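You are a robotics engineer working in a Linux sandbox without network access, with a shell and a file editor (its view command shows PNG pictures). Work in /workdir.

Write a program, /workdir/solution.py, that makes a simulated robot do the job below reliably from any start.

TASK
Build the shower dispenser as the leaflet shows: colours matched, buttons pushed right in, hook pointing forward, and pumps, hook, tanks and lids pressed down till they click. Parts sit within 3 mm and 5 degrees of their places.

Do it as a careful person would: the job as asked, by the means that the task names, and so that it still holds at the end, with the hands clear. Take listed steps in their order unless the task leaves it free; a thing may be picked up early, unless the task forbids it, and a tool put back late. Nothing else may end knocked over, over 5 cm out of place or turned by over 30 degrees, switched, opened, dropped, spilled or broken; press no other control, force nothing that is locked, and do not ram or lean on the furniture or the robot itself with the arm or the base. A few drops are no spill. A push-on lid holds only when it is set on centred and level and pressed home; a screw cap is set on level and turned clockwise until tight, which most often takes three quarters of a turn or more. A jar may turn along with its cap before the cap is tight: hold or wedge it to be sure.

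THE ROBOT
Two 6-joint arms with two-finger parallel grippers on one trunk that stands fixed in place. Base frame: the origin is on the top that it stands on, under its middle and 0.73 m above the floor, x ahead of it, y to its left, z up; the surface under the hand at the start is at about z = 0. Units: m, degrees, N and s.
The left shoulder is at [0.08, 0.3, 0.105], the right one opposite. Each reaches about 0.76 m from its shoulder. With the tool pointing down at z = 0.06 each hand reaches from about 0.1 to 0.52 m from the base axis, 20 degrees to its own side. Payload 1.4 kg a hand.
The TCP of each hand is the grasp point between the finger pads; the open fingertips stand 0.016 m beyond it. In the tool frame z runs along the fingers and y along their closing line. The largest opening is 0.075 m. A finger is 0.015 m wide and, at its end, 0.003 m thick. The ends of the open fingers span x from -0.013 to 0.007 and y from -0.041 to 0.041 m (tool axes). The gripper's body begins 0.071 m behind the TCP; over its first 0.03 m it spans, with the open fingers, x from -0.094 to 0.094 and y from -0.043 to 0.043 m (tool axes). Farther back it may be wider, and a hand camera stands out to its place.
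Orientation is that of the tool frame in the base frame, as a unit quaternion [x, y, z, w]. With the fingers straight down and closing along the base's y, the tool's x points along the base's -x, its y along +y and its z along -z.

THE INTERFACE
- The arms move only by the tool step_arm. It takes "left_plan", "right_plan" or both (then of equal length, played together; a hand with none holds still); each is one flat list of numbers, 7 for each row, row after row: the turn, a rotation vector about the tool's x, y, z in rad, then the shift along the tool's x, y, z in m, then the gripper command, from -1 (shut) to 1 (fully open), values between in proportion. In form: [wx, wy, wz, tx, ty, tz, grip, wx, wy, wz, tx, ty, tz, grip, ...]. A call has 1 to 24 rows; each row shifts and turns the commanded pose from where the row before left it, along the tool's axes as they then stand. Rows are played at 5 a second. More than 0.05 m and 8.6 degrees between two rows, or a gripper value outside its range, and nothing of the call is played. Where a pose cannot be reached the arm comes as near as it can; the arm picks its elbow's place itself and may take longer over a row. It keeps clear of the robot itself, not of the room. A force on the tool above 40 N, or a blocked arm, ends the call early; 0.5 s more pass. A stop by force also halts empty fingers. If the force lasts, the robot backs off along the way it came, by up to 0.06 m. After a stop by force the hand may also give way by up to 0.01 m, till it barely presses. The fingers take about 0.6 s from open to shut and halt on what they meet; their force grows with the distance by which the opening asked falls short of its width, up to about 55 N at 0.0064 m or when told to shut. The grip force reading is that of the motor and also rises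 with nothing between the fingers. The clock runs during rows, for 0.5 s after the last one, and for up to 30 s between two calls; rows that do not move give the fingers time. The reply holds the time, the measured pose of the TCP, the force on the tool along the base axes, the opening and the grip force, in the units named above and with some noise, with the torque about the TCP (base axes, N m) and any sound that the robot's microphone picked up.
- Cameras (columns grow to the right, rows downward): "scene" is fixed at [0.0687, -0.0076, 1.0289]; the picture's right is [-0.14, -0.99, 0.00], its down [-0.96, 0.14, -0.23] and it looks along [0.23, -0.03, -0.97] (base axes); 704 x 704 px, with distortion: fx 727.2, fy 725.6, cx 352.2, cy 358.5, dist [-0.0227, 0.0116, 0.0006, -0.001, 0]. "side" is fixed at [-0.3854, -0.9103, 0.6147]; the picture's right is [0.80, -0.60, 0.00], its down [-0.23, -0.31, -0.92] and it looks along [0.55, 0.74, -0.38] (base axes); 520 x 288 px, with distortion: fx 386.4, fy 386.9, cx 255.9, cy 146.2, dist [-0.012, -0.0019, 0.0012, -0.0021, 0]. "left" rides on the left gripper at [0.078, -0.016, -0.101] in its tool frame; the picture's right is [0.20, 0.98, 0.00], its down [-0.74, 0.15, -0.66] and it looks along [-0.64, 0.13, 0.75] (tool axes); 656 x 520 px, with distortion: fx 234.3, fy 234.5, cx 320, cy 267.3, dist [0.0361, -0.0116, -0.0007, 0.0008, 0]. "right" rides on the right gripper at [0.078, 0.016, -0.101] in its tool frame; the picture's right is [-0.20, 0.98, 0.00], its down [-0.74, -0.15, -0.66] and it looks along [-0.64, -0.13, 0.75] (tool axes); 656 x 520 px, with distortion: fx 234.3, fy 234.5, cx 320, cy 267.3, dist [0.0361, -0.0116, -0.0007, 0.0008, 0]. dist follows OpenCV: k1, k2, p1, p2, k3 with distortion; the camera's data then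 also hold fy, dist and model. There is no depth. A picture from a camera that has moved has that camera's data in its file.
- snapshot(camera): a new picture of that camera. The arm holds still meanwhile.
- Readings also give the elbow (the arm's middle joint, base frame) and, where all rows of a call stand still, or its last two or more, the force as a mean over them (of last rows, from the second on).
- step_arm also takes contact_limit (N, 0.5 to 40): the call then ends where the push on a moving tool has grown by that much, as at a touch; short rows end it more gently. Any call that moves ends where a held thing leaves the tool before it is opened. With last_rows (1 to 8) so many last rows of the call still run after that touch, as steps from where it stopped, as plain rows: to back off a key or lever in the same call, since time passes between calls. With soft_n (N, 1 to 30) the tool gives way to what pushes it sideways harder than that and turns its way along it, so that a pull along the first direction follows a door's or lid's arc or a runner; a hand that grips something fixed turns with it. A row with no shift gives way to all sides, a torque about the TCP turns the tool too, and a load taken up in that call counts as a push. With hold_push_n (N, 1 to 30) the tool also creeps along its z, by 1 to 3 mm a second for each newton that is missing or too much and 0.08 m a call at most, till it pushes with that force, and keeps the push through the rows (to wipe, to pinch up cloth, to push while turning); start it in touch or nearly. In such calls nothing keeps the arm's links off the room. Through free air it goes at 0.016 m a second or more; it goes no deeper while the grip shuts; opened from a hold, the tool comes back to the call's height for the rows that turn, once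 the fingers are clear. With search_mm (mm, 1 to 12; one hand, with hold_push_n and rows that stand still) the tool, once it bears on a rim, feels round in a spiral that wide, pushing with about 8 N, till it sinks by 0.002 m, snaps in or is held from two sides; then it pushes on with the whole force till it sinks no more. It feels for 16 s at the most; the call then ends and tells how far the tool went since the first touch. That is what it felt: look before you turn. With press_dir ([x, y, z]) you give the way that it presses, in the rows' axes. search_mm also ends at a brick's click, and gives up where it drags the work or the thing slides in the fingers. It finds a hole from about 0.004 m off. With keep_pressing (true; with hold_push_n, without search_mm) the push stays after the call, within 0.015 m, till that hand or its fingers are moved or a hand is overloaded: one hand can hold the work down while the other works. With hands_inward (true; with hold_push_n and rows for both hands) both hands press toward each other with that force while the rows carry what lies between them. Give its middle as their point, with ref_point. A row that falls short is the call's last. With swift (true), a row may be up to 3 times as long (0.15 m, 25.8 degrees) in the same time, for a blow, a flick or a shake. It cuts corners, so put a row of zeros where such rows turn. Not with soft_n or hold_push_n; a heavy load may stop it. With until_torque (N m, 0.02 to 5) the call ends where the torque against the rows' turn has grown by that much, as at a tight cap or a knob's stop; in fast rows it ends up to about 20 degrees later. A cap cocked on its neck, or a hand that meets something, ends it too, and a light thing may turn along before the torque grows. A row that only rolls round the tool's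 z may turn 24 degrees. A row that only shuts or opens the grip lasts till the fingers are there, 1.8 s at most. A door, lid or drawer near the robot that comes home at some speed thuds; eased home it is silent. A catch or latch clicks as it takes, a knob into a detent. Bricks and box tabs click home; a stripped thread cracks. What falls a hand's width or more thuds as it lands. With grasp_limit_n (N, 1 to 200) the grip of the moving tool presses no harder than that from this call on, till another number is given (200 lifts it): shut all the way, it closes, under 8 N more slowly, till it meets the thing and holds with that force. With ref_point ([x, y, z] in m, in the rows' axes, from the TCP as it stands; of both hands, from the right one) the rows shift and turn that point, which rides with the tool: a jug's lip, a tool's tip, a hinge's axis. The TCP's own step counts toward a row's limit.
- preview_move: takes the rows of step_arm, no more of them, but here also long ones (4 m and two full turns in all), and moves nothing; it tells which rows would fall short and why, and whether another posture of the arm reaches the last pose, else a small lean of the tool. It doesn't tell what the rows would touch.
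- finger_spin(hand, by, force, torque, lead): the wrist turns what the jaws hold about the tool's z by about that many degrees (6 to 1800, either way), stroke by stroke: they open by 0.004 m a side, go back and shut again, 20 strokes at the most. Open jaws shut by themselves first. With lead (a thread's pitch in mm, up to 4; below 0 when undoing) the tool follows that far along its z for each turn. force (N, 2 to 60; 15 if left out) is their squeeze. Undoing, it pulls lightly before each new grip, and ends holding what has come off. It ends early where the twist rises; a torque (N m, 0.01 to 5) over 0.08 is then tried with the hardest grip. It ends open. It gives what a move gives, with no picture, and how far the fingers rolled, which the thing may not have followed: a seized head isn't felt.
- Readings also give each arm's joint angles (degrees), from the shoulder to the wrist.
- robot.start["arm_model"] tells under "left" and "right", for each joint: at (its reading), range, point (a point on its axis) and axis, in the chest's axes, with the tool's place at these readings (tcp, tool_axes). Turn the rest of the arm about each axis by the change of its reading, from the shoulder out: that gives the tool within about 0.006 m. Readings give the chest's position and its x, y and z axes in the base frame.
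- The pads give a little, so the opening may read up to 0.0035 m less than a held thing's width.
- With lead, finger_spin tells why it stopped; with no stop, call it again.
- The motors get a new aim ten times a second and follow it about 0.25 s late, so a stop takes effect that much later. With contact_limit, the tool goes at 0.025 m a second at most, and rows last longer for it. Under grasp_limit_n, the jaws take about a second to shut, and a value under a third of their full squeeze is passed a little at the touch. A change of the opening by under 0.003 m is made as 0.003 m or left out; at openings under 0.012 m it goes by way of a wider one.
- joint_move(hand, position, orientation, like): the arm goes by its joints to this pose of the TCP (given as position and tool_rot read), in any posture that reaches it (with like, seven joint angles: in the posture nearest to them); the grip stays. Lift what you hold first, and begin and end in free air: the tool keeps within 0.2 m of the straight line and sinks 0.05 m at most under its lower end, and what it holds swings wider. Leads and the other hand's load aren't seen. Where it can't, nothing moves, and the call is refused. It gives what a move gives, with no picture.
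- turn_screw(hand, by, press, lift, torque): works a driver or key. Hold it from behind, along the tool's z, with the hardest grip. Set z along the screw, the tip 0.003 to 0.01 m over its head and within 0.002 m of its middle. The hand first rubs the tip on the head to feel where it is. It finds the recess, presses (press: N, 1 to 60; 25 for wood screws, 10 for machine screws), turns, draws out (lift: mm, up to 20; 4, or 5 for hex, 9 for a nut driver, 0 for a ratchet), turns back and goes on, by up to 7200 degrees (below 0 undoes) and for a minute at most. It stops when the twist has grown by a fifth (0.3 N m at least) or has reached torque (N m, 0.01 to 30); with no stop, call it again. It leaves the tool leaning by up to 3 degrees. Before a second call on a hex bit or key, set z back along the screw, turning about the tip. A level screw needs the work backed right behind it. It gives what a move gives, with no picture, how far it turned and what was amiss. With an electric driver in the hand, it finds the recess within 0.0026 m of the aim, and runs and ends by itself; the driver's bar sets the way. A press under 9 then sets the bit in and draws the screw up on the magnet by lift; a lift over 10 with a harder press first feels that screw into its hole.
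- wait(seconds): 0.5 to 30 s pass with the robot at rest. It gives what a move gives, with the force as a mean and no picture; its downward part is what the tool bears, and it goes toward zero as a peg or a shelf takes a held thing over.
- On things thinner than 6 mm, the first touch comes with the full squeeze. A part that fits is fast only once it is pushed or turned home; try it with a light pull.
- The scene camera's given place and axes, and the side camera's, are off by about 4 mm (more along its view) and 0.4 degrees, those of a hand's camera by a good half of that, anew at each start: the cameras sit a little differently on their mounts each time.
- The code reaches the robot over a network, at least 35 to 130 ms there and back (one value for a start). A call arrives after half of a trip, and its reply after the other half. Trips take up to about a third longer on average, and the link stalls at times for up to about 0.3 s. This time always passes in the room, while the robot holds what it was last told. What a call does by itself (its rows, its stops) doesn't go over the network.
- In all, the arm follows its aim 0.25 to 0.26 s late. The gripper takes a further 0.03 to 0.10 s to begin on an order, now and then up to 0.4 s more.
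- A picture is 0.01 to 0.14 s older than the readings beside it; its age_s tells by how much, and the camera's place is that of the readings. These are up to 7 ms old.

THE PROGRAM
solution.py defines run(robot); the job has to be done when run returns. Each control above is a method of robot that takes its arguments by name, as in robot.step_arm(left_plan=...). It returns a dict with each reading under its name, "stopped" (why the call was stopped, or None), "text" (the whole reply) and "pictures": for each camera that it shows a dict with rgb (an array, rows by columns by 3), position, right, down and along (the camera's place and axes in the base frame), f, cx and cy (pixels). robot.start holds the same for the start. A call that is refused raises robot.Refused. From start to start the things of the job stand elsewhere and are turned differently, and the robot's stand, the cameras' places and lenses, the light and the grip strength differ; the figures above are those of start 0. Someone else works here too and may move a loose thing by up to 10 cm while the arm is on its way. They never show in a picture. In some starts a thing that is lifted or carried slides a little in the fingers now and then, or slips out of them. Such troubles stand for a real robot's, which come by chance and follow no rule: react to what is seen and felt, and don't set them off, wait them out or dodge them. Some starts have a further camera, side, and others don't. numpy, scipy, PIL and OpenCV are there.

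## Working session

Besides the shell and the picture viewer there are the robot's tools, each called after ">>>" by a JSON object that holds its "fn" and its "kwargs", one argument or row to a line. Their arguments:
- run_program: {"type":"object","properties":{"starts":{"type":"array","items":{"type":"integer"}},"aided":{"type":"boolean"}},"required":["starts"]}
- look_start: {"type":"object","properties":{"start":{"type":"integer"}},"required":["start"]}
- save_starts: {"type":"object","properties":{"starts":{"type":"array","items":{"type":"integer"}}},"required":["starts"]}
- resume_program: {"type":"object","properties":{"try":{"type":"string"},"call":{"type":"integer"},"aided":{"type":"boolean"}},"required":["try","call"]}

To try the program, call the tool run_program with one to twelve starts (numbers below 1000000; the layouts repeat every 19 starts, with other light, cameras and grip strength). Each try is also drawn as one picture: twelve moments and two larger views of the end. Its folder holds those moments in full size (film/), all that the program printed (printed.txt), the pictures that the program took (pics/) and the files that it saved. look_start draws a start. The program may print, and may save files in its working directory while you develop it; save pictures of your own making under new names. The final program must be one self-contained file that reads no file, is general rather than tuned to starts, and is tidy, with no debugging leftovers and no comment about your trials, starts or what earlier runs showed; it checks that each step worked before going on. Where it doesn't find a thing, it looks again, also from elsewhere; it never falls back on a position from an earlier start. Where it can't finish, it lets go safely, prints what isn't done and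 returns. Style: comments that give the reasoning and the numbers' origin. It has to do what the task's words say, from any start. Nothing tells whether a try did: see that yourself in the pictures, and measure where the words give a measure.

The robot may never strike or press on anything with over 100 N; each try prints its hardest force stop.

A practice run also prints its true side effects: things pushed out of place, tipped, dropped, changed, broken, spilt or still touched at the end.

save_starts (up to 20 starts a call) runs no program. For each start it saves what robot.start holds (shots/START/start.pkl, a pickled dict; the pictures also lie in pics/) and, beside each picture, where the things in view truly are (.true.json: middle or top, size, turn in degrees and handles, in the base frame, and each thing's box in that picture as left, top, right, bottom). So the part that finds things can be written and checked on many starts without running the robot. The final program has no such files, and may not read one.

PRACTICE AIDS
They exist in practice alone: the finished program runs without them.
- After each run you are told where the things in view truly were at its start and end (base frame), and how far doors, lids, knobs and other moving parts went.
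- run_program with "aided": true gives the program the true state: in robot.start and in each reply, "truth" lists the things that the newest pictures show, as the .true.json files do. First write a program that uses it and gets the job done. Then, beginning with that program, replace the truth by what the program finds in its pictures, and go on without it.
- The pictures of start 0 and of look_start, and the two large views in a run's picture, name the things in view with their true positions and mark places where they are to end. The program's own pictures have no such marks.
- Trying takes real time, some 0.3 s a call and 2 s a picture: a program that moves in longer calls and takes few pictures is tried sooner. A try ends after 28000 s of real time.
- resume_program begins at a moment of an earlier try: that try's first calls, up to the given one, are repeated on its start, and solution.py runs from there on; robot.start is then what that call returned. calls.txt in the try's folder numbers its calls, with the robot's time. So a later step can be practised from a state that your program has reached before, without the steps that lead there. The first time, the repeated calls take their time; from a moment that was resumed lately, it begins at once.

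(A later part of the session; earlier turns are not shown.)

```bash
cd /workdir && cat src/a_geometry.py src/b_shapes.py
```

```text
import itertools
from dataclasses import dataclass

import cv2
import numpy as np
from scipy.sparse.csgraph import dijkstra
from scipy.spatial import ConvexHull
from scipy.spatial.transform import Rotation

MM, DEG = 0.001, np.pi / 180
X, Y, Z = np.eye(3)


# --------------------------------------------------------------------------
# Rigid motions. Poses are 4 x 4 matrices; all of these also take stacks.
# --------------------------------------------------------------------------

def rigid(turn=np.eye(3), place=np.zeros(3)):
    turn, place = np.asarray(turn, float), np.asarray(place, float)
    pose = np.zeros(np.broadcast_shapes(turn.shape[:-2], place.shape[:-1]) + (4, 4))
    pose[..., :3, :3], pose[..., :3, 3], pose[..., 3, 3] = turn, place, 1
    return pose


def shift(by):
    return rigid(place=by)


def spin(vector):
    """The pose that turns by a rotation vector."""
    vector = np.asarray(vector, float)
    turn = Rotation.from_rotvec(vector.reshape(-1, 3)).as_matrix()
    return rigid(turn.reshape(vector.shape[:-1] + (3, 3)))


def about(axis, angle):
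    return spin(np.multiply.outer(angle, axis))


def inverse(pose):
    turn = np.swapaxes(pose[..., :3, :3], -1, -2)
    return rigid(turn, -(turn @ pose[..., :3, 3:])[..., 0])


def twist(six):
    """The pose of a rotation vector and a shift, given as six numbers."""
    six = np.asarray(six, float)
    return shift(six[..., 3:]) @ spin(six[..., :3])


def untwist(pose):
    vector = Rotation.from_matrix(pose[..., :3, :3].reshape(-1, 3, 3)).as_rotvec()
    return np.concatenate([vector.reshape(pose.shape[:-2] + (3,)), pose[..., :3, 3]], -1)


def carry(pose, points):
    """Points (n x 3) of a frame, as seen from outside it."""
    return points @ np.swapaxes(pose[..., :3, :3], -1, -2) + pose[..., None, :3, 3]


def length(vectors):
    return np.linalg.norm(vectors, axis=-1)


def unit(vectors):
    vectors = np.asarray(vectors, float)
    return vectors / (length(vectors)[..., None] + 1e-12)


def apart(a, b):
    """The distance and the angle between two poses."""
    step = untwist(inverse(a) @ b)
    return length(step[..., 3:]), length(step[..., :3])


def spread(degrees, millimetres):
    """Standard deviations of a pose, from one or three numbers of each kind."""
    return np.r_[np.broadcast_to(degrees, 3) * DEG, np.broadcast_to(millimetres, 3) * MM]


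# --------------------------------------------------------------------------
# The arms. Joints: base yaw, shoulder, elbow, wrist pitch, wrist tilt, roll,
# signed alike for both arms. The lengths are those of robot.start["arm_model"].
# --------------------------------------------------------------------------

SIDE = {"left": 1, "right": -1}
SHOULDER_OUT, UPPER_ARM, FOREARM, WRIST = 0.020, 0.264, 0.2522, 0.074
FOREARM_BEND = 13.76 * DEG
TOOL = np.array([0.044, 0, 0.1663])  # the TCP, from where the tilt and roll axes cross
# The base could swing farther, but there is no work behind the robot.
# The elbow and the tilt also keep off the angles at which the arm loses a freedom.
LOWEST = np.array([-125, -88, 32, -88, -78, -118]) * DEG
HIGHEST = np.array([125, 118, 175, 88, 78, 118]) * DEG
FULL_GAP = 0.075


def links(base, q):
    """The frames of the upper arm, forearm, wrist and tool at joint angles q."""
    q = np.asarray(q, float)
    upper = (shift(base) @ about(Z, q[..., 0]) @ shift(SHOULDER_OUT * X)
             @ about(Y, q[..., 1]))
    fore = upper @ shift(UPPER_ARM * Z) @ about(Y, q[..., 2] - FOREARM_BEND)
    wrist = fore @ shift(FOREARM * Z) @ about(Y, q[..., 3] + FOREARM_BEND)
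    tool = wrist @ shift(WRIST * Z) @ about(X, q[..., 4]) @ about(Z, q[..., 5]) @ shift(TOOL)
    return upper, fore, wrist, tool


def forward(base, q):
    return links(base, q)[3]


def solve(base, pose):
    """Joint angles, elbow up, for tool poses; NaN where the arm is too short."""
    turn = pose[..., :3, :3]
    crossing = pose[..., :3, 3] - turn @ TOOL - base
    yaw = np.arctan2(crossing[..., 1], crossing[..., 0])
    cos, sin = np.cos(yaw)[..., None], np.sin(yaw)[..., None]
    outward = cos * turn[..., 0, :] + sin * turn[..., 1, :]
    sideways = cos * turn[..., 1, :] - sin * turn[..., 0, :]
    pitch = (np.arctan2(outward[..., 2], turn[..., 2, 2]) + np.pi / 2) % (2 * np.pi) - np.pi / 2
    tilt = -np.arcsin(np.clip(sideways[..., 2], -1, 1))
    roll = np.arctan2(sideways[..., 0], sideways[..., 1])
    out = length(crossing[..., :2]) - SHOULDER_OUT - WRIST * np.sin(pitch)
    up = crossing[..., 2] - WRIST * np.cos(pitch)
    bend = (out ** 2 + up ** 2 - UPPER_ARM ** 2 - FOREARM ** 2) / (2 * UPPER_ARM * FOREARM)
    bend = np.arccos(np.where(abs(bend) <= 1, bend, np.nan))
    shoulder = np.arctan2(out, up) - np.arctan2(FOREARM * np.sin(bend),
                                                UPPER_ARM + FOREARM * np.cos(bend))
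    elbow = bend + FOREARM_BEND
    return np.stack([yaw, shoulder, elbow, pitch - shoulder - elbow, tilt, roll], -1)


def jacobian(q):
    """The tool's twist, in its own axes, for a small turn of each joint."""
    return untwist(inverse(forward(X, q)) @ forward(X, q + 1e-5 * np.eye(6))).T / 1e-5


def limit_gap(q):
    """The angle left to the nearest limit; below zero if out of reach."""
    q = np.asarray(q, float)
    lean = np.sin(np.cumsum(q[..., 1:4], -1) - [0, FOREARM_BEND, 0])
    out = SHOULDER_OUT + lean @ [UPPER_ARM, FOREARM, WRIST]
    # With the wrist over the base's axis, the base's angle is undefined: stay 6 cm in front.
    gap = np.minimum(np.minimum(q - LOWEST, HIGHEST - q).min(-1), (out - 0.06) / 0.3)
    return np.nan_to_num(gap, nan=-1)


# --------------------------------------------------------------------------
# Shapes of the kit, as edges to look for. Sizes are in mm, measured from
# close-ups. In every part's frame z is up and -x the front when it is built in.
# --------------------------------------------------------------------------

COLOURS = ("blue", "pink", "green")
LOOKS = COLOURS + ("light", "dark", "grey", "black", "white", "brown", "yellow")


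class Shape:
    """Sample points on edges, each with the look of its inner side, and convex solids."""

    def __init__(self, spacing):
        self.spacing, self.rows, self.solids, self.corners = spacing, [], [], np.zeros((0, 3))

    def edge(self, a, b, look, face, inward=None, hidden=(0, 0, 0)):
        """Seen while `face` is turned to the camera and `hidden` is not."""
        a, b = np.asarray(a, float), np.asarray(b, float)
        along, count = unit(b - a), max(1, round(length(b - a) / self.spacing))
        inward = np.cross(face, along) if inward is None else inward
        for share in (np.arange(count) + 0.5) / count:
            self.rows.append([*(a + share * (b - a)) * MM, *along, *unit(inward), *face, *hidden,
                              LOOKS.index(look)])

    def patch(self, outline, look):
        """A flat mark; its outline runs anticlockwise as seen from outside."""
        face = unit(np.cross(outline[1] - outline[0], outline[2] - outline[1]))
        for a, b in zip(outline, np.roll(outline, -1, 0)):
            self.edge(a, b, look, face)

    def solid(self, points, look=None, where=lambda middle: True):
        """A convex solid: it hides what is behind it, and shows its silhouette."""
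        hull = ConvexHull(points)
        self.solids.append(np.unique(hull.equations.round(6), axis=0) * [1, 1, 1, MM])
        self.corners = np.vstack([self.corners, points[hull.vertices] * MM])
        for corners, plane, beside in zip(hull.simplices, hull.equations, hull.neighbors):
            for k, other in enumerate(hull.equations[beside, :3]):
                a, b = points[np.delete(corners, k)]
                if look and plane[:3] @ other < 0.9999 and where((a + b) / 2):
                    self.edge(a, b, look, plane[:3], -plane[:3] - other, other)

    def finish(self):
        table = np.array(self.rows).reshape(-1, 16)
        self.points, self.along, self.inward, self.face, self.hidden = np.hsplit(table[:, :15], 5)
        self.look = table[:, 15].astype(int)
        return self

    @staticmethod
    def joined(members):
        """One shape made of several, each at its pose."""
        whole = Shape(0)
        for shape, pose in members:
            ways = [way @ pose[:3, :3].T for way in (shape.along, shape.inward, shape.face, shape.hidden)]
            whole.rows += list(np.hstack([carry(pose, shape.points), *ways, shape.look[:, None]]))
            whole.solids += [planes @ inverse(pose) for planes in shape.solids]
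        return whole.finish()


def ring(radius, z, sides=24):
    angle = np.arange(sides) * 2 * np.pi / sides
    return np.c_[radius * np.cos(angle), radius * np.sin(angle), np.full(sides, z)]


def rounded(half, radius, z):
    """A square with round corners."""
    angle = np.array([0, 30, 60, 90]) * DEG
    return np.array([[(half - radius) * sx + radius * np.cos(a + k * np.pi / 2),
                      (half - radius) * sy + radius * np.sin(a + k * np.pi / 2), z]
                     for k, (sx, sy) in enumerate([(1, 1), (-1, 1), (-1, -1), (1, -1)])
                     for a in angle])


def oblong(middle, u, v):
    return np.array([middle - u - v, middle + u - v, middle + u + v, middle - u + v])


def block(low, high):
    return np.array(list(itertools.product(*zip(low, high))), float)


def rod(a, b, radius):
    along = unit(np.subtract(b, a))
    circle = ring(radius, 0, 12) @ np.array([Y, np.cross(along, Y), along])
    return np.vstack([circle + a, circle + b])


def pump_shape():
    shape = Shape(3)
    shape.solid(np.vstack([ring(10.3, -23), ring(11.8, -21), ring(11.8, 6.3)]), "black")
    shape.solid(np.vstack([ring(9, 6.3), ring(9, 18.5), ring(5, 23)]), "white")
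    return shape.finish()


def button_shape(colour):
    shape = Shape(3)
    half = np.array([19.0, 18.0, 11.0])
    shape.solid(np.vstack([block(cut - half, half - cut) for cut in 1.2 * (1 - np.eye(3))]), colour)
    return shape.finish()


def lid_shape(colour):
    shape = Shape(3)
    shape.solid(np.vstack([rounded(27, 7.5, -3), rounded(27, 7.5, 7), rounded(24.5, 5, 9)]), colour)
    shape.solid(np.vstack([rounded(21, 4, -9), rounded(23, 4, -3)]))
    return shape.finish()


def tank_shape(colour):
    """Clear walls, with a band round the foot and a label on every side."""
    shape = Shape(4)
    band = (-45.3, -27.5)
    shape.solid(np.vstack([rounded(27, 7, -47.5), rounded(27, 7, 47.5)]), "grey",
                where=lambda middle: not band[0] < middle[2] < band[1])
    for out in (X, Y, -X, -Y):
        side = np.cross(Z, out)
        shape.patch(oblong(27.2 * out + 2.5 * Z, 19 * side, 22.5 * Z), colour)
        for z, inward in zip(band, (Z, -Z)):
            middle = 27.2 * out + z * Z
            shape.edge(middle - 20 * side, middle + 20 * side, colour, out, inward)
    return shape.finish()


def hook_shape():
    """A chrome block, whose upright faces mirror the board, and its wire."""
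    shape = Shape(2.5)
    shape.solid(block([-12, -8, -22], [12, 8, 22]))
    for out in (Y, -Y):
        shape.patch(oblong(8 * out, 11.8 * np.cross(Z, out), 21.8 * Z), "grey")
    shape.patch(oblong(22 * Z, 11.8 * X, 7.8 * Y), "grey")
    shape.solid(rod([-12, 0, 12], [-30, 0, 12], 3.2), "grey")
    shape.solid(rod([-30, 0, 12], [-34, 0, 24], 3.2), "grey")
    return shape.finish()


# The body's frame lies on the table under the middle of its outline.
BOARD_TOP, DECK, FRONT, PLATE_TOP = 12, 62, -40.5, 102
BAY = {"blue": 77, "pink": 13, "green": -51}  # y of each colour's column
HOLE_X, SLOT, WINDOW_Z = 7.5, np.array([4.5, -97.5, DECK]), 37.8


def body_shape():
    shape = Shape(4)
    for colour, y in BAY.items():
        shape.patch(oblong(np.array([-29.5, y, DECK]), 6.8 * X, 27.8 * Y), colour)
        shape.patch(ring(12.35, DECK) + [HOLE_X, y, 0], "dark")
        shape.patch(oblong(np.array([FRONT, y, WINDOW_Z]), -18.4 * Y, 11.1 * Z), "dark")
    shape.patch(oblong(SLOT, 12.3 * X, 8.35 * Y), "dark")
    shape.edge([-40.7, 106, DECK], [-40.7, -106, DECK], "light", Z)
    shape.edge([-36, -111.1, DECK], [36, -111.1, DECK], "light", Z)
    shape.edge([34, 111.1, DECK], [-36, 111.1, DECK], "light", Z)
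    shape.edge([40.6, -106, DECK], [40.6, -86, DECK], "light", Z)
    shape.edge([40.5, -85, 101.6], [40.5, 107, 101.6], "grey", Z)
    shape.solid(block([FRONT, -111, BOARD_TOP], [40.5, 111, DECK]))
    shape.solid(block([36.5, -85, DECK], [40.5, 107, 101.6]))
    # The board's outline, far out, steadies the tilt of a view.
    shape.spacing = 12
    shape.patch(block([-133.4, -345.3, 0], [142.3, 371.2, 11.4])[[1, 5, 7, 3]], "brown")
    return shape.finish()


def leaflet_shape():
    """The card in its own frame: it stands on the y axis and faces -x."""
    shape = Shape(10)
    shape.patch(oblong(152 * Z, -210 * Y, 151 * Z), "grey")
    shape.solid(block([0, -210, 0], [3, 210, 304]))
    shape.spacing = 4
    for colour, y in zip(COLOURS, (-122, -148, -174)):  # the lids in the plan view
        shape.patch(oblong(np.array([0, y, 69]), -11 * Y, 12 * Z), colour)
    return shape.finish()


def finger_shape(gap):
    """Both fingers in the tool frame, as their own camera sees them."""
    shape = Shape(2)
    to_camera = unit([0.6, 0, -0.8])
    for side in (1, -1):
        def at(x, y, z):
            return np.array([x, side * (y + gap / MM / 2), z])
        shape.edge(at(5.7, 3.1, 15), at(5.8, 7.5, -11), "dark", to_camera, -side * Y)
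        shape.edge(at(5.8, 7.5, -11), at(6, 21.6, -45), "dark", to_camera, -side * Y)
        for _ in range(3):
            shape.edge(at(5.7, 0.6, 16.2), at(5.7, 2.2, 16.2), "dark", to_camera, -Z)
        shape.edge(at(-9, -0.15, 12), at(-38, 1.05, -21), "dark", to_camera, side * Y)
        for corners in ([(5.7, 0, 16.2), (5.7, 3, 16.2), (-6, 0, 16.2), (-6, 3, 16.2),
                         (6, 0, -11), (6, 7.5, -11), (-29, 0, -11), (-29, 7.5, -11)],
                        [(6, 0, -11), (6, 7.5, -11), (-29, 0, -11), (-29, 7.5, -11),
                         (7, 2, -68), (7, 30, -62), (-75, 2, -62), (-75, 30, -62)]):
            shape.solid(np.array([at(*corner) for corner in corners]))
    shape.solid(block([-95, -70, -110], [10, 70, -64]))
    return shape.finish()
```

```bash
cd /workdir && cat src/c_vision.py src/d_space.py src/e_kit.py
```

```text
# --------------------------------------------------------------------------
# Vision: fitting a shape's edges to pictures.
# --------------------------------------------------------------------------

def soft(value, width):
    return 1 / (1 + np.exp(np.clip(-value / width, -20, 20)))


def sample(image, pixels):
    """Bilinear look-up of an n x m array of pixels."""
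    return cv2.remap(image, pixels.astype(np.float32), None, cv2.INTER_LINEAR,
                     borderMode=cv2.BORDER_REPLICATE)


def given_pose(picture):
    axes = np.array([picture["right"], picture["down"], picture["along"]]).T
    return rigid(Rotation.from_matrix(axes).as_matrix(), picture["position"])


class View:
    """A picture, its camera's pose, and how much each pixel has each look."""

    def __init__(self, picture, pose, solids=()):
        self.pose, self.solids = pose, list(solids)
        self.rgb = picture["rgb"].astype(np.float32)
        self.focal = np.array([picture["f"], picture.get("fy", picture["f"])])
        self.centre = np.array([picture["cx"], picture["cy"]])
        self.lens = np.array(picture.get("dist", np.zeros(5)), float)
        self.size = np.array(self.rgb.shape[1::-1])
        # Ratios of the channels stay put when the light changes. As logarithms
        # (red / green, blue / green), the board is at (0.31, -0.16).
        red, green, blue = np.log(cv2.GaussianBlur(self.rgb, (0, 0), 0.7) + 8).transpose(2, 0, 1)
        u, v, level = red - green, blue - green, (red + green + blue) / 3
        board = (abs(u - 0.31) < 0.12) & (abs(v + 0.16) < 0.12) & (abs(level - 4.45) < 0.45)
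        middle = 4.5
        if board.mean() > 0.02:
            u, v = u - np.median(u[board]) + 0.31, v - np.median(v[board]) - 0.16
            middle = np.median(level[board])
        # The limits lie between white (0.05, 0) and each colour with the lamp's glare on it.
        colours = [soft(np.minimum(v - u - 0.16, -u - 0.03), 0.04),
                   soft(np.minimum(u - 0.15, 2 * v - 0.07), 0.035),
                   soft(np.minimum(-u, -v) - 0.06, 0.035)]
        grey = soft(0.23 - u + v, 0.05) * (1 - np.max(colours, 0))
        bright = soft(level - middle - 0.2, 0.1)
        brown = soft(u - 0.22, 0.03) * soft(-v, 0.03) * soft(middle + 0.5 - level, 0.1)
        self.looks = np.array(colours + [2 * level, -2 * level, grey, grey * (1 - bright),
                                         grey * bright, brown, soft(-v - 0.8, 0.05)], np.float32)

    def project(self, points):
        local = (points - self.pose[:3, 3]) @ self.pose[:3, :3]
        flat = local[..., :2] / np.maximum(local[..., 2:], 0.01)
        x, y = flat[..., 0], flat[..., 1]
        k1, k2, p1, p2, k3 = self.lens
        r2 = np.minimum(x * x + y * y, 3.6)  # the lens model folds back beyond the corners
        gain = 1 + r2 * (k1 + r2 * (k2 + r2 * k3))
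        bent = np.stack([x * gain + 2 * p1 * x * y + p2 * (r2 + 2 * x * x),
                         y * gain + 2 * p2 * x * y + p1 * (r2 + 2 * y * y)], -1)
        return bent * self.focal + self.centre

    def at_height(self, pixels, z):
        """Where the rays of these pixels meet a level plane."""
        flat = cv2.undistortPoints(((pixels - self.centre) / self.focal).reshape(-1, 1, 2),
                                   np.eye(3), self.lens)[:, 0]
        rays = np.c_[flat, np.ones(len(flat))] @ self.pose[:3, :3].T
        eye = self.pose[:3, 3]
        return eye + rays * ((z - eye[2]) / np.minimum(rays[:, 2], -1e-3))[:, None]

    def scale(self, point):
        """Pixels per metre at a point."""
        return self.focal[0] / max((point - self.pose[:3, 3]) @ self.pose[:3, 2], 0.03)

    def outline(self, corners):
        """A mask of what a convex thing with these corners covers."""
        pairs = np.array(list(itertools.combinations(corners, 2)))
        points = np.linspace(pairs[:, 0], pairs[:, 1], 12).reshape(-1, 3)
        points = points[unit(points - self.pose[:3, 3]) @ self.pose[:3, 2] > 0.3]
        mask = np.zeros(self.size[::-1], np.uint8)
        if len(points) > 2:
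            cv2.fillConvexPoly(mask, cv2.convexHull(np.rint(self.project(points)).astype(np.int32)), 1)
        return mask

    def blobs(self, look, z, allowed, least=0.5):
        """Patches of a look, laid on a level plane: their points and areas."""
        mask = (self.looks[LOOKS.index(look)] > least).astype(np.uint8) & allowed
        mask = cv2.morphologyEx(mask, cv2.MORPH_OPEN, np.ones((3, 3), np.uint8))
        for contour in cv2.findContours(mask, cv2.RETR_LIST, cv2.CHAIN_APPROX_NONE)[0]:
            if cv2.contourArea(contour, oriented=True) < 0:  # the others are holes
                points = self.at_height(contour[:, 0].astype(float), z)
                yield points, cv2.contourArea(points[:, :2].astype(np.float32))

    def sees(self, points, solids=()):
        """Which points are in the picture, with no solid in front of them."""
        pixels, eye = self.project(points), self.pose[:3, 3]
        seen = ((pixels > 3) & (pixels < self.size - 4)).all(1)
        seen &= (points - eye) @ self.pose[:3, 2] > 0.02
        for planes in self.solids + list(solids):
            start = planes[:, :3] @ eye + planes[:, 3]
            rate = (points[seen] - eye) @ planes[:, :3].T
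            share = -start / np.where(abs(rate) < 1e-12, 1e-12, rate)
            enter = np.where(rate < 0, share, 0).max(1)
            leave = np.where(rate >= 0, share, 1).min(1)
            seen[seen] = np.maximum(enter, 0) >= np.minimum(leave, 1)
        return seen

    def edges(self, shape, pose, solids=()):
        """The edge samples in sight: numbers, points, pixels and inward normals."""
        to_eye = unit(carry(inverse(pose), self.pose[None, :3, 3]) - shape.points)
        least = np.where(shape.hidden.any(1), 0, 0.15)  # marks blur at a grazing angle
        index = np.flatnonzero(((shape.face * to_eye).sum(1) > least)
                               & ((shape.hidden * to_eye).sum(1) <= 0))
        points = carry(pose, shape.points[index])
        seen = self.sees(points, list(solids) + placed(shape, pose, -0.4 * MM))
        index, points = index[seen], points[seen]
        pixels = self.project(points)
        along, inward = (self.project(points + 1e-4 * way[index] @ pose[:3, :3].T) - pixels
                         for way in (shape.along, shape.inward))
        normals = unit(along[:, ::-1] * [-1, 1])
        return index, points, pixels, normals * np.sign((normals * inward).sum(1))[:, None]

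    def contrast(self, looks, pixels, normals, reach):
        """How much more of its look lies inside each edge than outside it."""
        inner, outer = (np.clip(np.rint(pixels + way * reach * normals), 0, self.size - 1).astype(int)
                        for way in (1, -1))
        return np.clip(self.looks[looks, inner[..., 1], inner[..., 0]]
                       - self.looks[looks, outer[..., 1], outer[..., 0]], -0.5, 1)

    def search(self, looks, pixels, normals, reach):
        """The offset of the best edge along each normal, and its strength (0 to 1)."""
        offsets = np.arange(-round(2 * reach), round(2 * reach) + 1) / 2
        line = pixels[:, None] + offsets[:, None] * normals[:, None]
        across = normals[:, None]
        step = length(sample(self.rgb, line + across / 2) - sample(self.rgb, line - across / 2))
        match = sum(self.contrast(looks[:, None], line, across, r) for r in (1.6, 2.8)) / 2
        strength = np.clip(1.3 * match, 0, 1) * np.minimum(1.3 * step / (step + 10), 1)
        peak = (step[:, 1:-1] >= step[:, 2:]) & (step[:, 1:-1] > step[:, :-2])
        strength = strength[:, 1:-1] * peak
        best = (strength * np.exp(-0.5 * (offsets[1:-1] / reach) ** 2)).argmax(1)
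        row = np.arange(len(best))
        a, b, c = (step[row, best + k] for k in range(3))
        fine = np.clip(0.5 * (a - c) / np.minimum(a - 2 * b + c, -1e-6), -1, 1)
        return offsets[best + 1] + fine / 2, strength[row, best]

    def slopes(self, points, normals, frame):
        """Pixels that each edge moves along its normal for a twist in `frame`."""
        local = (points - self.pose[:3, 3]) @ self.pose[:3, :3]
        pull = normals * self.focal / local[:, 2:]
        pull = np.c_[pull, -(pull * local[:, :2]).sum(1) / local[:, 2]]
        pull = pull @ self.pose[:3, :3].T @ frame[:3, :3]
        return np.c_[np.cross(carry(inverse(frame), points), pull), pull]


def placed(shape, pose, grow=1.5 * MM):
    """A shape's solids at a pose, as planes."""
    back = inverse(pose)
    return [planes @ back - [0, 0, 0, grow] for planes in shape.solids]


@dataclass
class Fit:
    pose: np.ndarray
    score: float        # the share of the edges in sight that were found in place
    count: int          # edge samples in sight
    weight: np.ndarray  # what the pictures tell of a twist in the fit's frame (1 / covariance)

    @property
    def merit(self):
        """The edges explained, beyond the 0.3 of them that chance may give."""
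        return (self.score - 0.3) * self.count


def fit(views, shape, guess, sigma, frame=None, solids=()):
    """The pose of a shape that is off `guess` by about `sigma`, a twist in `frame`."""
    frame = shift(guess[:3, 3]) if frame is None else frame
    local = inverse(frame) @ guess
    rng = np.random.default_rng(0)

    def sightings(six):
        pose = frame @ twist(six) @ local
        found = [(view, *view.edges(shape, pose, solids)) for view in views]
        return [entry for entry in found if len(entry[1])]

    def doubt(found, sigma):
        """By how many pixels the edges may be off."""
        return max([np.sqrt(((view.slopes(points, normals, frame) * sigma) ** 2).sum(1).mean())
                    for view, _, points, _, normals in found], default=0)

    # Far off, nearest edges mislead: draw poses and keep the best, in rounds.
    six, width = np.zeros(6), sigma
    found = sightings(six)
    for _ in range(7):
        off = doubt(found, width)
        if off < 1.5:
            break
        draws = six + width * np.r_[np.zeros((1, 6)), rng.normal(size=(300, 6))]
        poses, merit = frame @ twist(draws) @ local, -0.7 * ((draws / sigma) ** 2).sum(1)
        for view, index, _, _, normals in found:
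            pick = rng.permutation(len(index))[:200]
            pixels = view.project(carry(poses, shape.points[index[pick]]))
            for reach in (2, np.clip(off / 2, 3, 7)):
                merit += view.contrast(shape.look[index[pick]], pixels, normals[pick], reach).sum(1) / 2
        best = draws[np.argsort(-merit)[:15]]
        six, width = best[:7].mean(0), 0.25 * width + 0.75 * best.std(0)
        found = sightings(six)

    # Then Gauss-Newton on the distances to the edges, searching ever nearer.
    weight, hits = np.zeros((6, 6)), [np.zeros(0)]
    for reach in (6, 4, 3, 2.5, 2, 2):
        if not found:
            break
        reach = min(reach, 2 + 2 * doubt(found, sigma))
        slope, offset, strength = (np.concatenate(column) for column in zip(*[
            (view.slopes(points, normals, frame), *view.search(shape.look[index], pixels, normals, reach))
            for view, index, points, pixels, normals in found]))
        step = np.zeros(6)
        for _ in range(4):
            miss = offset - slope @ step
            trust = strength / (1 + (miss / (reach / 4)) ** 2) / (reach / 3) ** 2
            weight = slope.T @ (trust[:, None] * slope)
            step = np.linalg.solve(weight + np.diag(sigma ** -2.0),
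                                   slope.T @ (trust * offset) - six / sigma ** 2)
        hits = [strength * np.exp(-0.5 * ((offset - slope @ step) / 0.8) ** 2)]
        six = untwist(twist(step) @ twist(six))
        found = sightings(six)
    hits = hits[0]
    return Fit(frame @ twist(six) @ local, hits.sum() / max(len(hits), 1), len(hits), weight)


def sweep(view, shape, poses, span, solids=()):
    """Slide a shape over the table from each pose; the best places, likeliest first."""
    step = 3 * MM if max(span) < 0.06 else 5 * MM
    slides = np.stack(np.meshgrid(*(np.arange(-s, s + MM, step) for s in span)), -1).reshape(-1, 2)
    results = []
    for pose in poses:
        index, points, pixels, normals = view.edges(shape, pose, solids)
        if len(index) < 12:
            continue
        pick = np.unique(np.linspace(0, len(index) - 1, 90).astype(int))
        rates = np.array([view.project(points[pick] + MM * way) - pixels[pick] for way in (X, Y)]) / MM
        moved = pixels[pick] + np.tensordot(slides, rates, 1)
        reach = max(2, step * view.scale(pose[:3, 3]))
        merit = view.contrast(shape.look[index[pick]], moved, normals[pick], reach).mean(1)
        # Of two equal matches, the one that explains more edges is the likelier.
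        results.append((merit.max() * len(index) ** 0.3, shift([*slides[merit.argmax()], 0]) @ pose))
    return [pose for _, pose in sorted(results, key=lambda result: -result[0])]


# --------------------------------------------------------------------------
# Room to move: the arm is a set of balls, and everything else a set of boxes.
# --------------------------------------------------------------------------

def hand_balls():
    """Rows of x, y, z, radius in the tool frame, and which finger carries each ball."""
    rows = []
    # A finger is a wedge: z, its thickness there, and x of its slanting back edge.
    for z, thick, back in ((14.5, 3.3, -7), (7, 4.5, -14), (-2, 6, -21), (-11, 7.5, -29),
                           (-22, 12, -38), (-35, 17.5, -48), (-52, 25, -60)):
        radius = thick / 2
        rows += [(x, side * radius, z, radius, side) for side in (1, -1)
                 for x in np.linspace(back + radius, 6 - radius, 3)]
    # The rest is padded by 4 mm or more, as the pose is less sure far from the TCP.
    rows += [(x, y, -80, 21, 0) for x in (-78, -52, -27, -3) for y in (-26, 0, 26)]  # palm
    rows += [(-44, 0, z, 38, 0) for z in (-115, -145, -175)]                         # roll motor
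    rows += [(78, y, -101, 24, 0) for y in (-14, 14)]                                # camera
    rows += [(x, 0, -118, 22, 0) for x in (15, 45)]                                  # its stalk
    rows = np.array(rows)
    return rows[:, :4] * MM, rows[:, 4]


HAND_BALLS, FINGER_OF_BALL = hand_balls()
FORE_BALLS = np.array([(0, 0, z, 0.045) for z in (0.1, 0.15, 0.2, 0.25)])
WRIST_BALLS = np.array([(x, 0, WRIST, 0.04) for x in (-0.045, 0, 0.045)])
NO_LOAD = np.zeros((0, 4))
LEVER = np.array([0.4, 0.4, 0.35, 0.25, 0.2, 0.1])  # about how far a radian moves the hand


def hand_points(gap):
    return HAND_BALLS[:, :3] + np.multiply.outer(np.multiply.outer(gap / 2, FINGER_OF_BALL), Y)


def box(low, high, frame=np.eye(4)):
    """A box, as its middle's pose and half sizes, from two corners in mm."""
    low, high = np.multiply(low, MM), np.multiply(high, MM)
    return frame @ shift((low + high) / 2), (high - low) / 2


def box_gaps(points, radii, boxes):
    """The least gap between sets of balls (... x n x 3) and each box: ... x boxes."""
    flat = np.ascontiguousarray(points.reshape(-1, 3).T, np.float32)
    back = inverse(np.array([pose for pose, _ in boxes])).astype(np.float32)
    gaps = []
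    for frame, (_, half) in zip(back, boxes):
        out = abs(frame[:3, :3] @ flat + frame[:3, 3:]) - half[:, None].astype(np.float32)
        gap = np.sqrt((np.maximum(out, 0) ** 2).sum(0)) + np.minimum(out.max(0), 0)
        gaps.append((gap.reshape(points.shape[:-1]) - radii).min(-1))
    return np.stack(gaps, -1)


def arm_balls(base, q, gap, load=NO_LOAD):
    """Middles and radii of the balls of a hand, its load, its wrist and its forearm."""
    _, fore, wrist, tool = links(base, q)
    groups = [(tool, hand_points(gap)), (tool, load[:, :3]), (wrist, WRIST_BALLS[:, :3]),
              (fore, FORE_BALLS[:, :3])]
    return (np.concatenate([carry(frame, middles) for frame, middles in groups], -2),
            np.concatenate([HAND_BALLS, load, WRIST_BALLS, FORE_BALLS])[:, 3])


def route(start, goal, room, rng):
    """Joint waypoints from start to goal, or None: a roadmap whose edges are tried lazily."""
    def far(a, b):
        return length((a - b) * LEVER)

    ends = np.array([start, goal])
    at_ends, least = room(ends), min(limit_gap(ends).min(), 0)

    def free(q):
        # 25 mm cover the sag and the corners that the lagging arm cuts. The ends may
        # have less, and from there the room must grow.
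        need = (at_ends - 2 * MM + 0.1 * far(q[:, None], ends)).min(1)
        return (room(q) >= np.minimum(need, 25 * MM)) & (limit_gap(q) >= least)

    if free(np.linspace(start, goal, int(far(start, goal) / 0.012) + 2)).all():
        return ends
    share = np.clip(rng.uniform(-0.3, 1.3, (500, 1)), 0, 1)
    noise = rng.normal([0, -0.6, -0.3, 0.3, 0, 0], 0.6, (500, 6)) * rng.uniform(0.1, 0.9, (500, 1))
    nodes = np.clip(start + share * (goal - start) + noise, LOWEST + 3 * DEG, HIGHEST - 3 * DEG)
    nodes = np.vstack([ends, nodes[free(nodes)][:120]])
    cost, tried = far(nodes[:, None], nodes) + 0.03, set()
    for _ in range(600):
        before = dijkstra(cost, indices=0, return_predecessors=True)[1]
        chain = [1]
        while chain[0] > 0:
            chain.insert(0, before[chain[0]])
        if chain[0] < 0:
            break
        for a, b in sorted(set(zip(chain, chain[1:])) - tried):
            tried.add((a, b))
            if not free(np.linspace(nodes[a], nodes[b], int(cost[a, b] / 0.012))).all():
                cost[a, b] = cost[b, a] = np.inf
                break
        else:
            return nodes[chain]
    return None


# --------------------------------------------------------------------------
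# The kit: how each kind of part can lie, can be held, and goes in.
# --------------------------------------------------------------------------

PAD = 10 * MM  # the spot of the pads that is put on a part, along the tool's z
UPRIGHT, ON_BACK, UPSIDE_DOWN = about(Y, np.array([0, 90, 180]) * DEG)
ON_LEFT, ON_RIGHT = about(X, np.array([-90, 90]) * DEG)


class Kind:
    """Lengths are given in mm, and turns in degrees.

    boxes:  corners of the boxes that the part fills, its main one first
    twins:  the turns that leave it the same
    rests:  how it can lie, each with the turn about z after which that repeats
    usual:  how many of these, from the first, it is usually found in
    grips:  closing axis, point between the pads, and a cost for being less good
    seat:   its middle when home, in the body's frame, with y counted from its column
    way:    the direction in which it goes in
    travel: how far it goes in
    carried: how much of that it goes in the fingers
    lead:   the points by which it comes, counted back from where it enters
    """

    def __init__(self, name, shape, boxes, twins, rests, usual, grips, seat, way, travel, carried, lead):
        self.name, self.shape, self.twins, self.rests, self.usual = name, shape, twins, rests, usual
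        self.boxes = [box(*corners) for corners in boxes]
        self.half, self.way = self.boxes[0][1], way
        self.seat, self.lead = np.multiply(seat, MM), np.multiply(lead, MM)
        self.travel, self.carried = travel * MM, carried * MM
        self.balls = np.vstack([self.fill(*one) for one in self.boxes])
        holds, known = [], np.zeros((0, 4, 4))
        for axis, point, cost in grips:
            facing = rigid(np.array([np.cross(axis, np.roll(axis, 1)), axis, np.roll(axis, 1)]).T)
            width = 2 * self.half @ abs(axis)
            for angle in np.arange(0, 360, 10) * DEG:
                grasp = shift(np.multiply(point, MM)) @ facing @ about(Y, angle) @ shift(-PAD * Z)
                gaps = box_gaps(carry(grasp, hand_points(width + 2 * MM)), HAND_BALLS[:, 3], self.boxes)
                if gaps.min() > 0.5 * MM and (abs(known - grasp).max((1, 2)) > 1e-4).all():
                    holds.append((grasp, width, cost))
                    known = np.vstack([known, twins @ grasp])
        self.grasps, self.widths, self.costs = (np.array(column) for column in zip(*holds))

    @staticmethod
    def fill(pose, half):
        """Balls that fill a box."""
        count = np.ceil(half / (14 * MM))
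        middles = np.array(list(itertools.product(*((2 * np.arange(n) + 1) / n - 1 for n in count))))
        return np.c_[carry(pose, middles * half), np.full(len(middles), 0.85 * length(half / count))]

    def lying(self, rest, period, step):
        """It rests this way at the origin, turned in steps."""
        height = self.half @ abs(rest[2, :3])
        return shift(height * Z) @ about(Z, np.arange(0, period, step) * DEG) @ rest


def turns(count):
    return about(Z, np.arange(count) * 2 * np.pi / count)


PUMP = Kind("pump", lambda _: pump_shape(), [([-12, -12, -23], [12, 12, 23])], turns(24),
            rests=[(ON_BACK, 360), (UPRIGHT, 1)], usual=2,
            grips=[(X, (0, 0, 0), 0), (Z, (0, 0, 0), 0.5), (-Z, (0, 0, 0), 0.5)],
            seat=(HOLE_X, 0, 55), way=-Z, travel=30, carried=10, lead=[(0, 0, 25)])
BUTTON = Kind("button", button_shape, [([-19, -18, -11], [19, 18, 11])],
              spin(np.pi * np.array([0 * X, X, Y, Z])),
              rests=[(UPRIGHT, 180), (ON_BACK, 180), (ON_LEFT, 180)], usual=1,
              grips=[(Y, (-7, 0, 0), 0), (X, (0, 0, 0), 0), (Z, (0, 0, 0), 0.1)],
              seat=(-33.5, 0, WINDOW_Z), way=X, travel=26, carried=10, lead=[(-25, 0, 0), (-28, 0, 15)])
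HOOK = Kind("hook", lambda _: hook_shape(),
            [([-12, -8, -22], [12, 8, 22]), ([-33, -3, 9], [-12, 3, 15]), ([-37, -3, 9], [-28, 3, 25])],
            turns(1), rests=[(ON_LEFT, 360), (ON_RIGHT, 360), (UPRIGHT, 360), (ON_BACK, 360)], usual=3,
            grips=[(way * axis, point, cost) for way in (1, -1) for axis, point, cost in
                   ((Y, (0, 0, 8), 0), (X, (0, 3, -3), 0.1), (X, (0, -3, -3), 0.1), (Z, (2, 0, 0), 0.2))],
            seat=(SLOT[0], SLOT[1], 58), way=-Z, travel=26, carried=8, lead=[(0, 0, 25)])
TANK = Kind("tank", tank_shape, [([-27, -27, -47.5], [27, 27, 47.5])], turns(4),
            rests=[(ON_BACK, 360), (UPRIGHT, 90), (UPSIDE_DOWN, 90)], usual=2,
            grips=[(X, (0, 0, z), cost) for z, cost in ((-28, 0.2), (-8, 0.05), (12, 0), (32, 0.05))],
            seat=(HOLE_X, 0, DECK + 47.5), way=-Z, travel=16, carried=16, lead=[(-12, 0, 8), (-65, 0, 12)])
LID = Kind("lid", lid_shape, [([-27, -27, -9], [27, 27, 9])], turns(4),
           rests=[(UPRIGHT, 90)], usual=1,
           grips=[(X, (0, 0, 6), 0)],
           seat=(HOLE_X, 0, DECK + 98), way=-Z, travel=6, carried=4, lead=[(0, 0, 22)])
STEPS = (PUMP, BUTTON, HOOK, TANK, LID)  # the leaflet's order; its step 1 stands in the jig


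class Part:
    def __init__(self, kind, colour=None):
        self.kind, self.colour, self.shape = kind, colour, kind.shape(colour)
        self.name = f"{colour} {kind.name}" if colour else kind.name
        self.pose = None     # None while it is held or not found
        self.seat = None     # the seat that it has been put into
        self.home = self.held = False
        self.attempts = 0

    def boxes(self):
        return [(self.pose @ pose, half) for pose, half in self.kind.boxes]

    def corners(self):
        return carry(self.pose, self.shape.corners)
```

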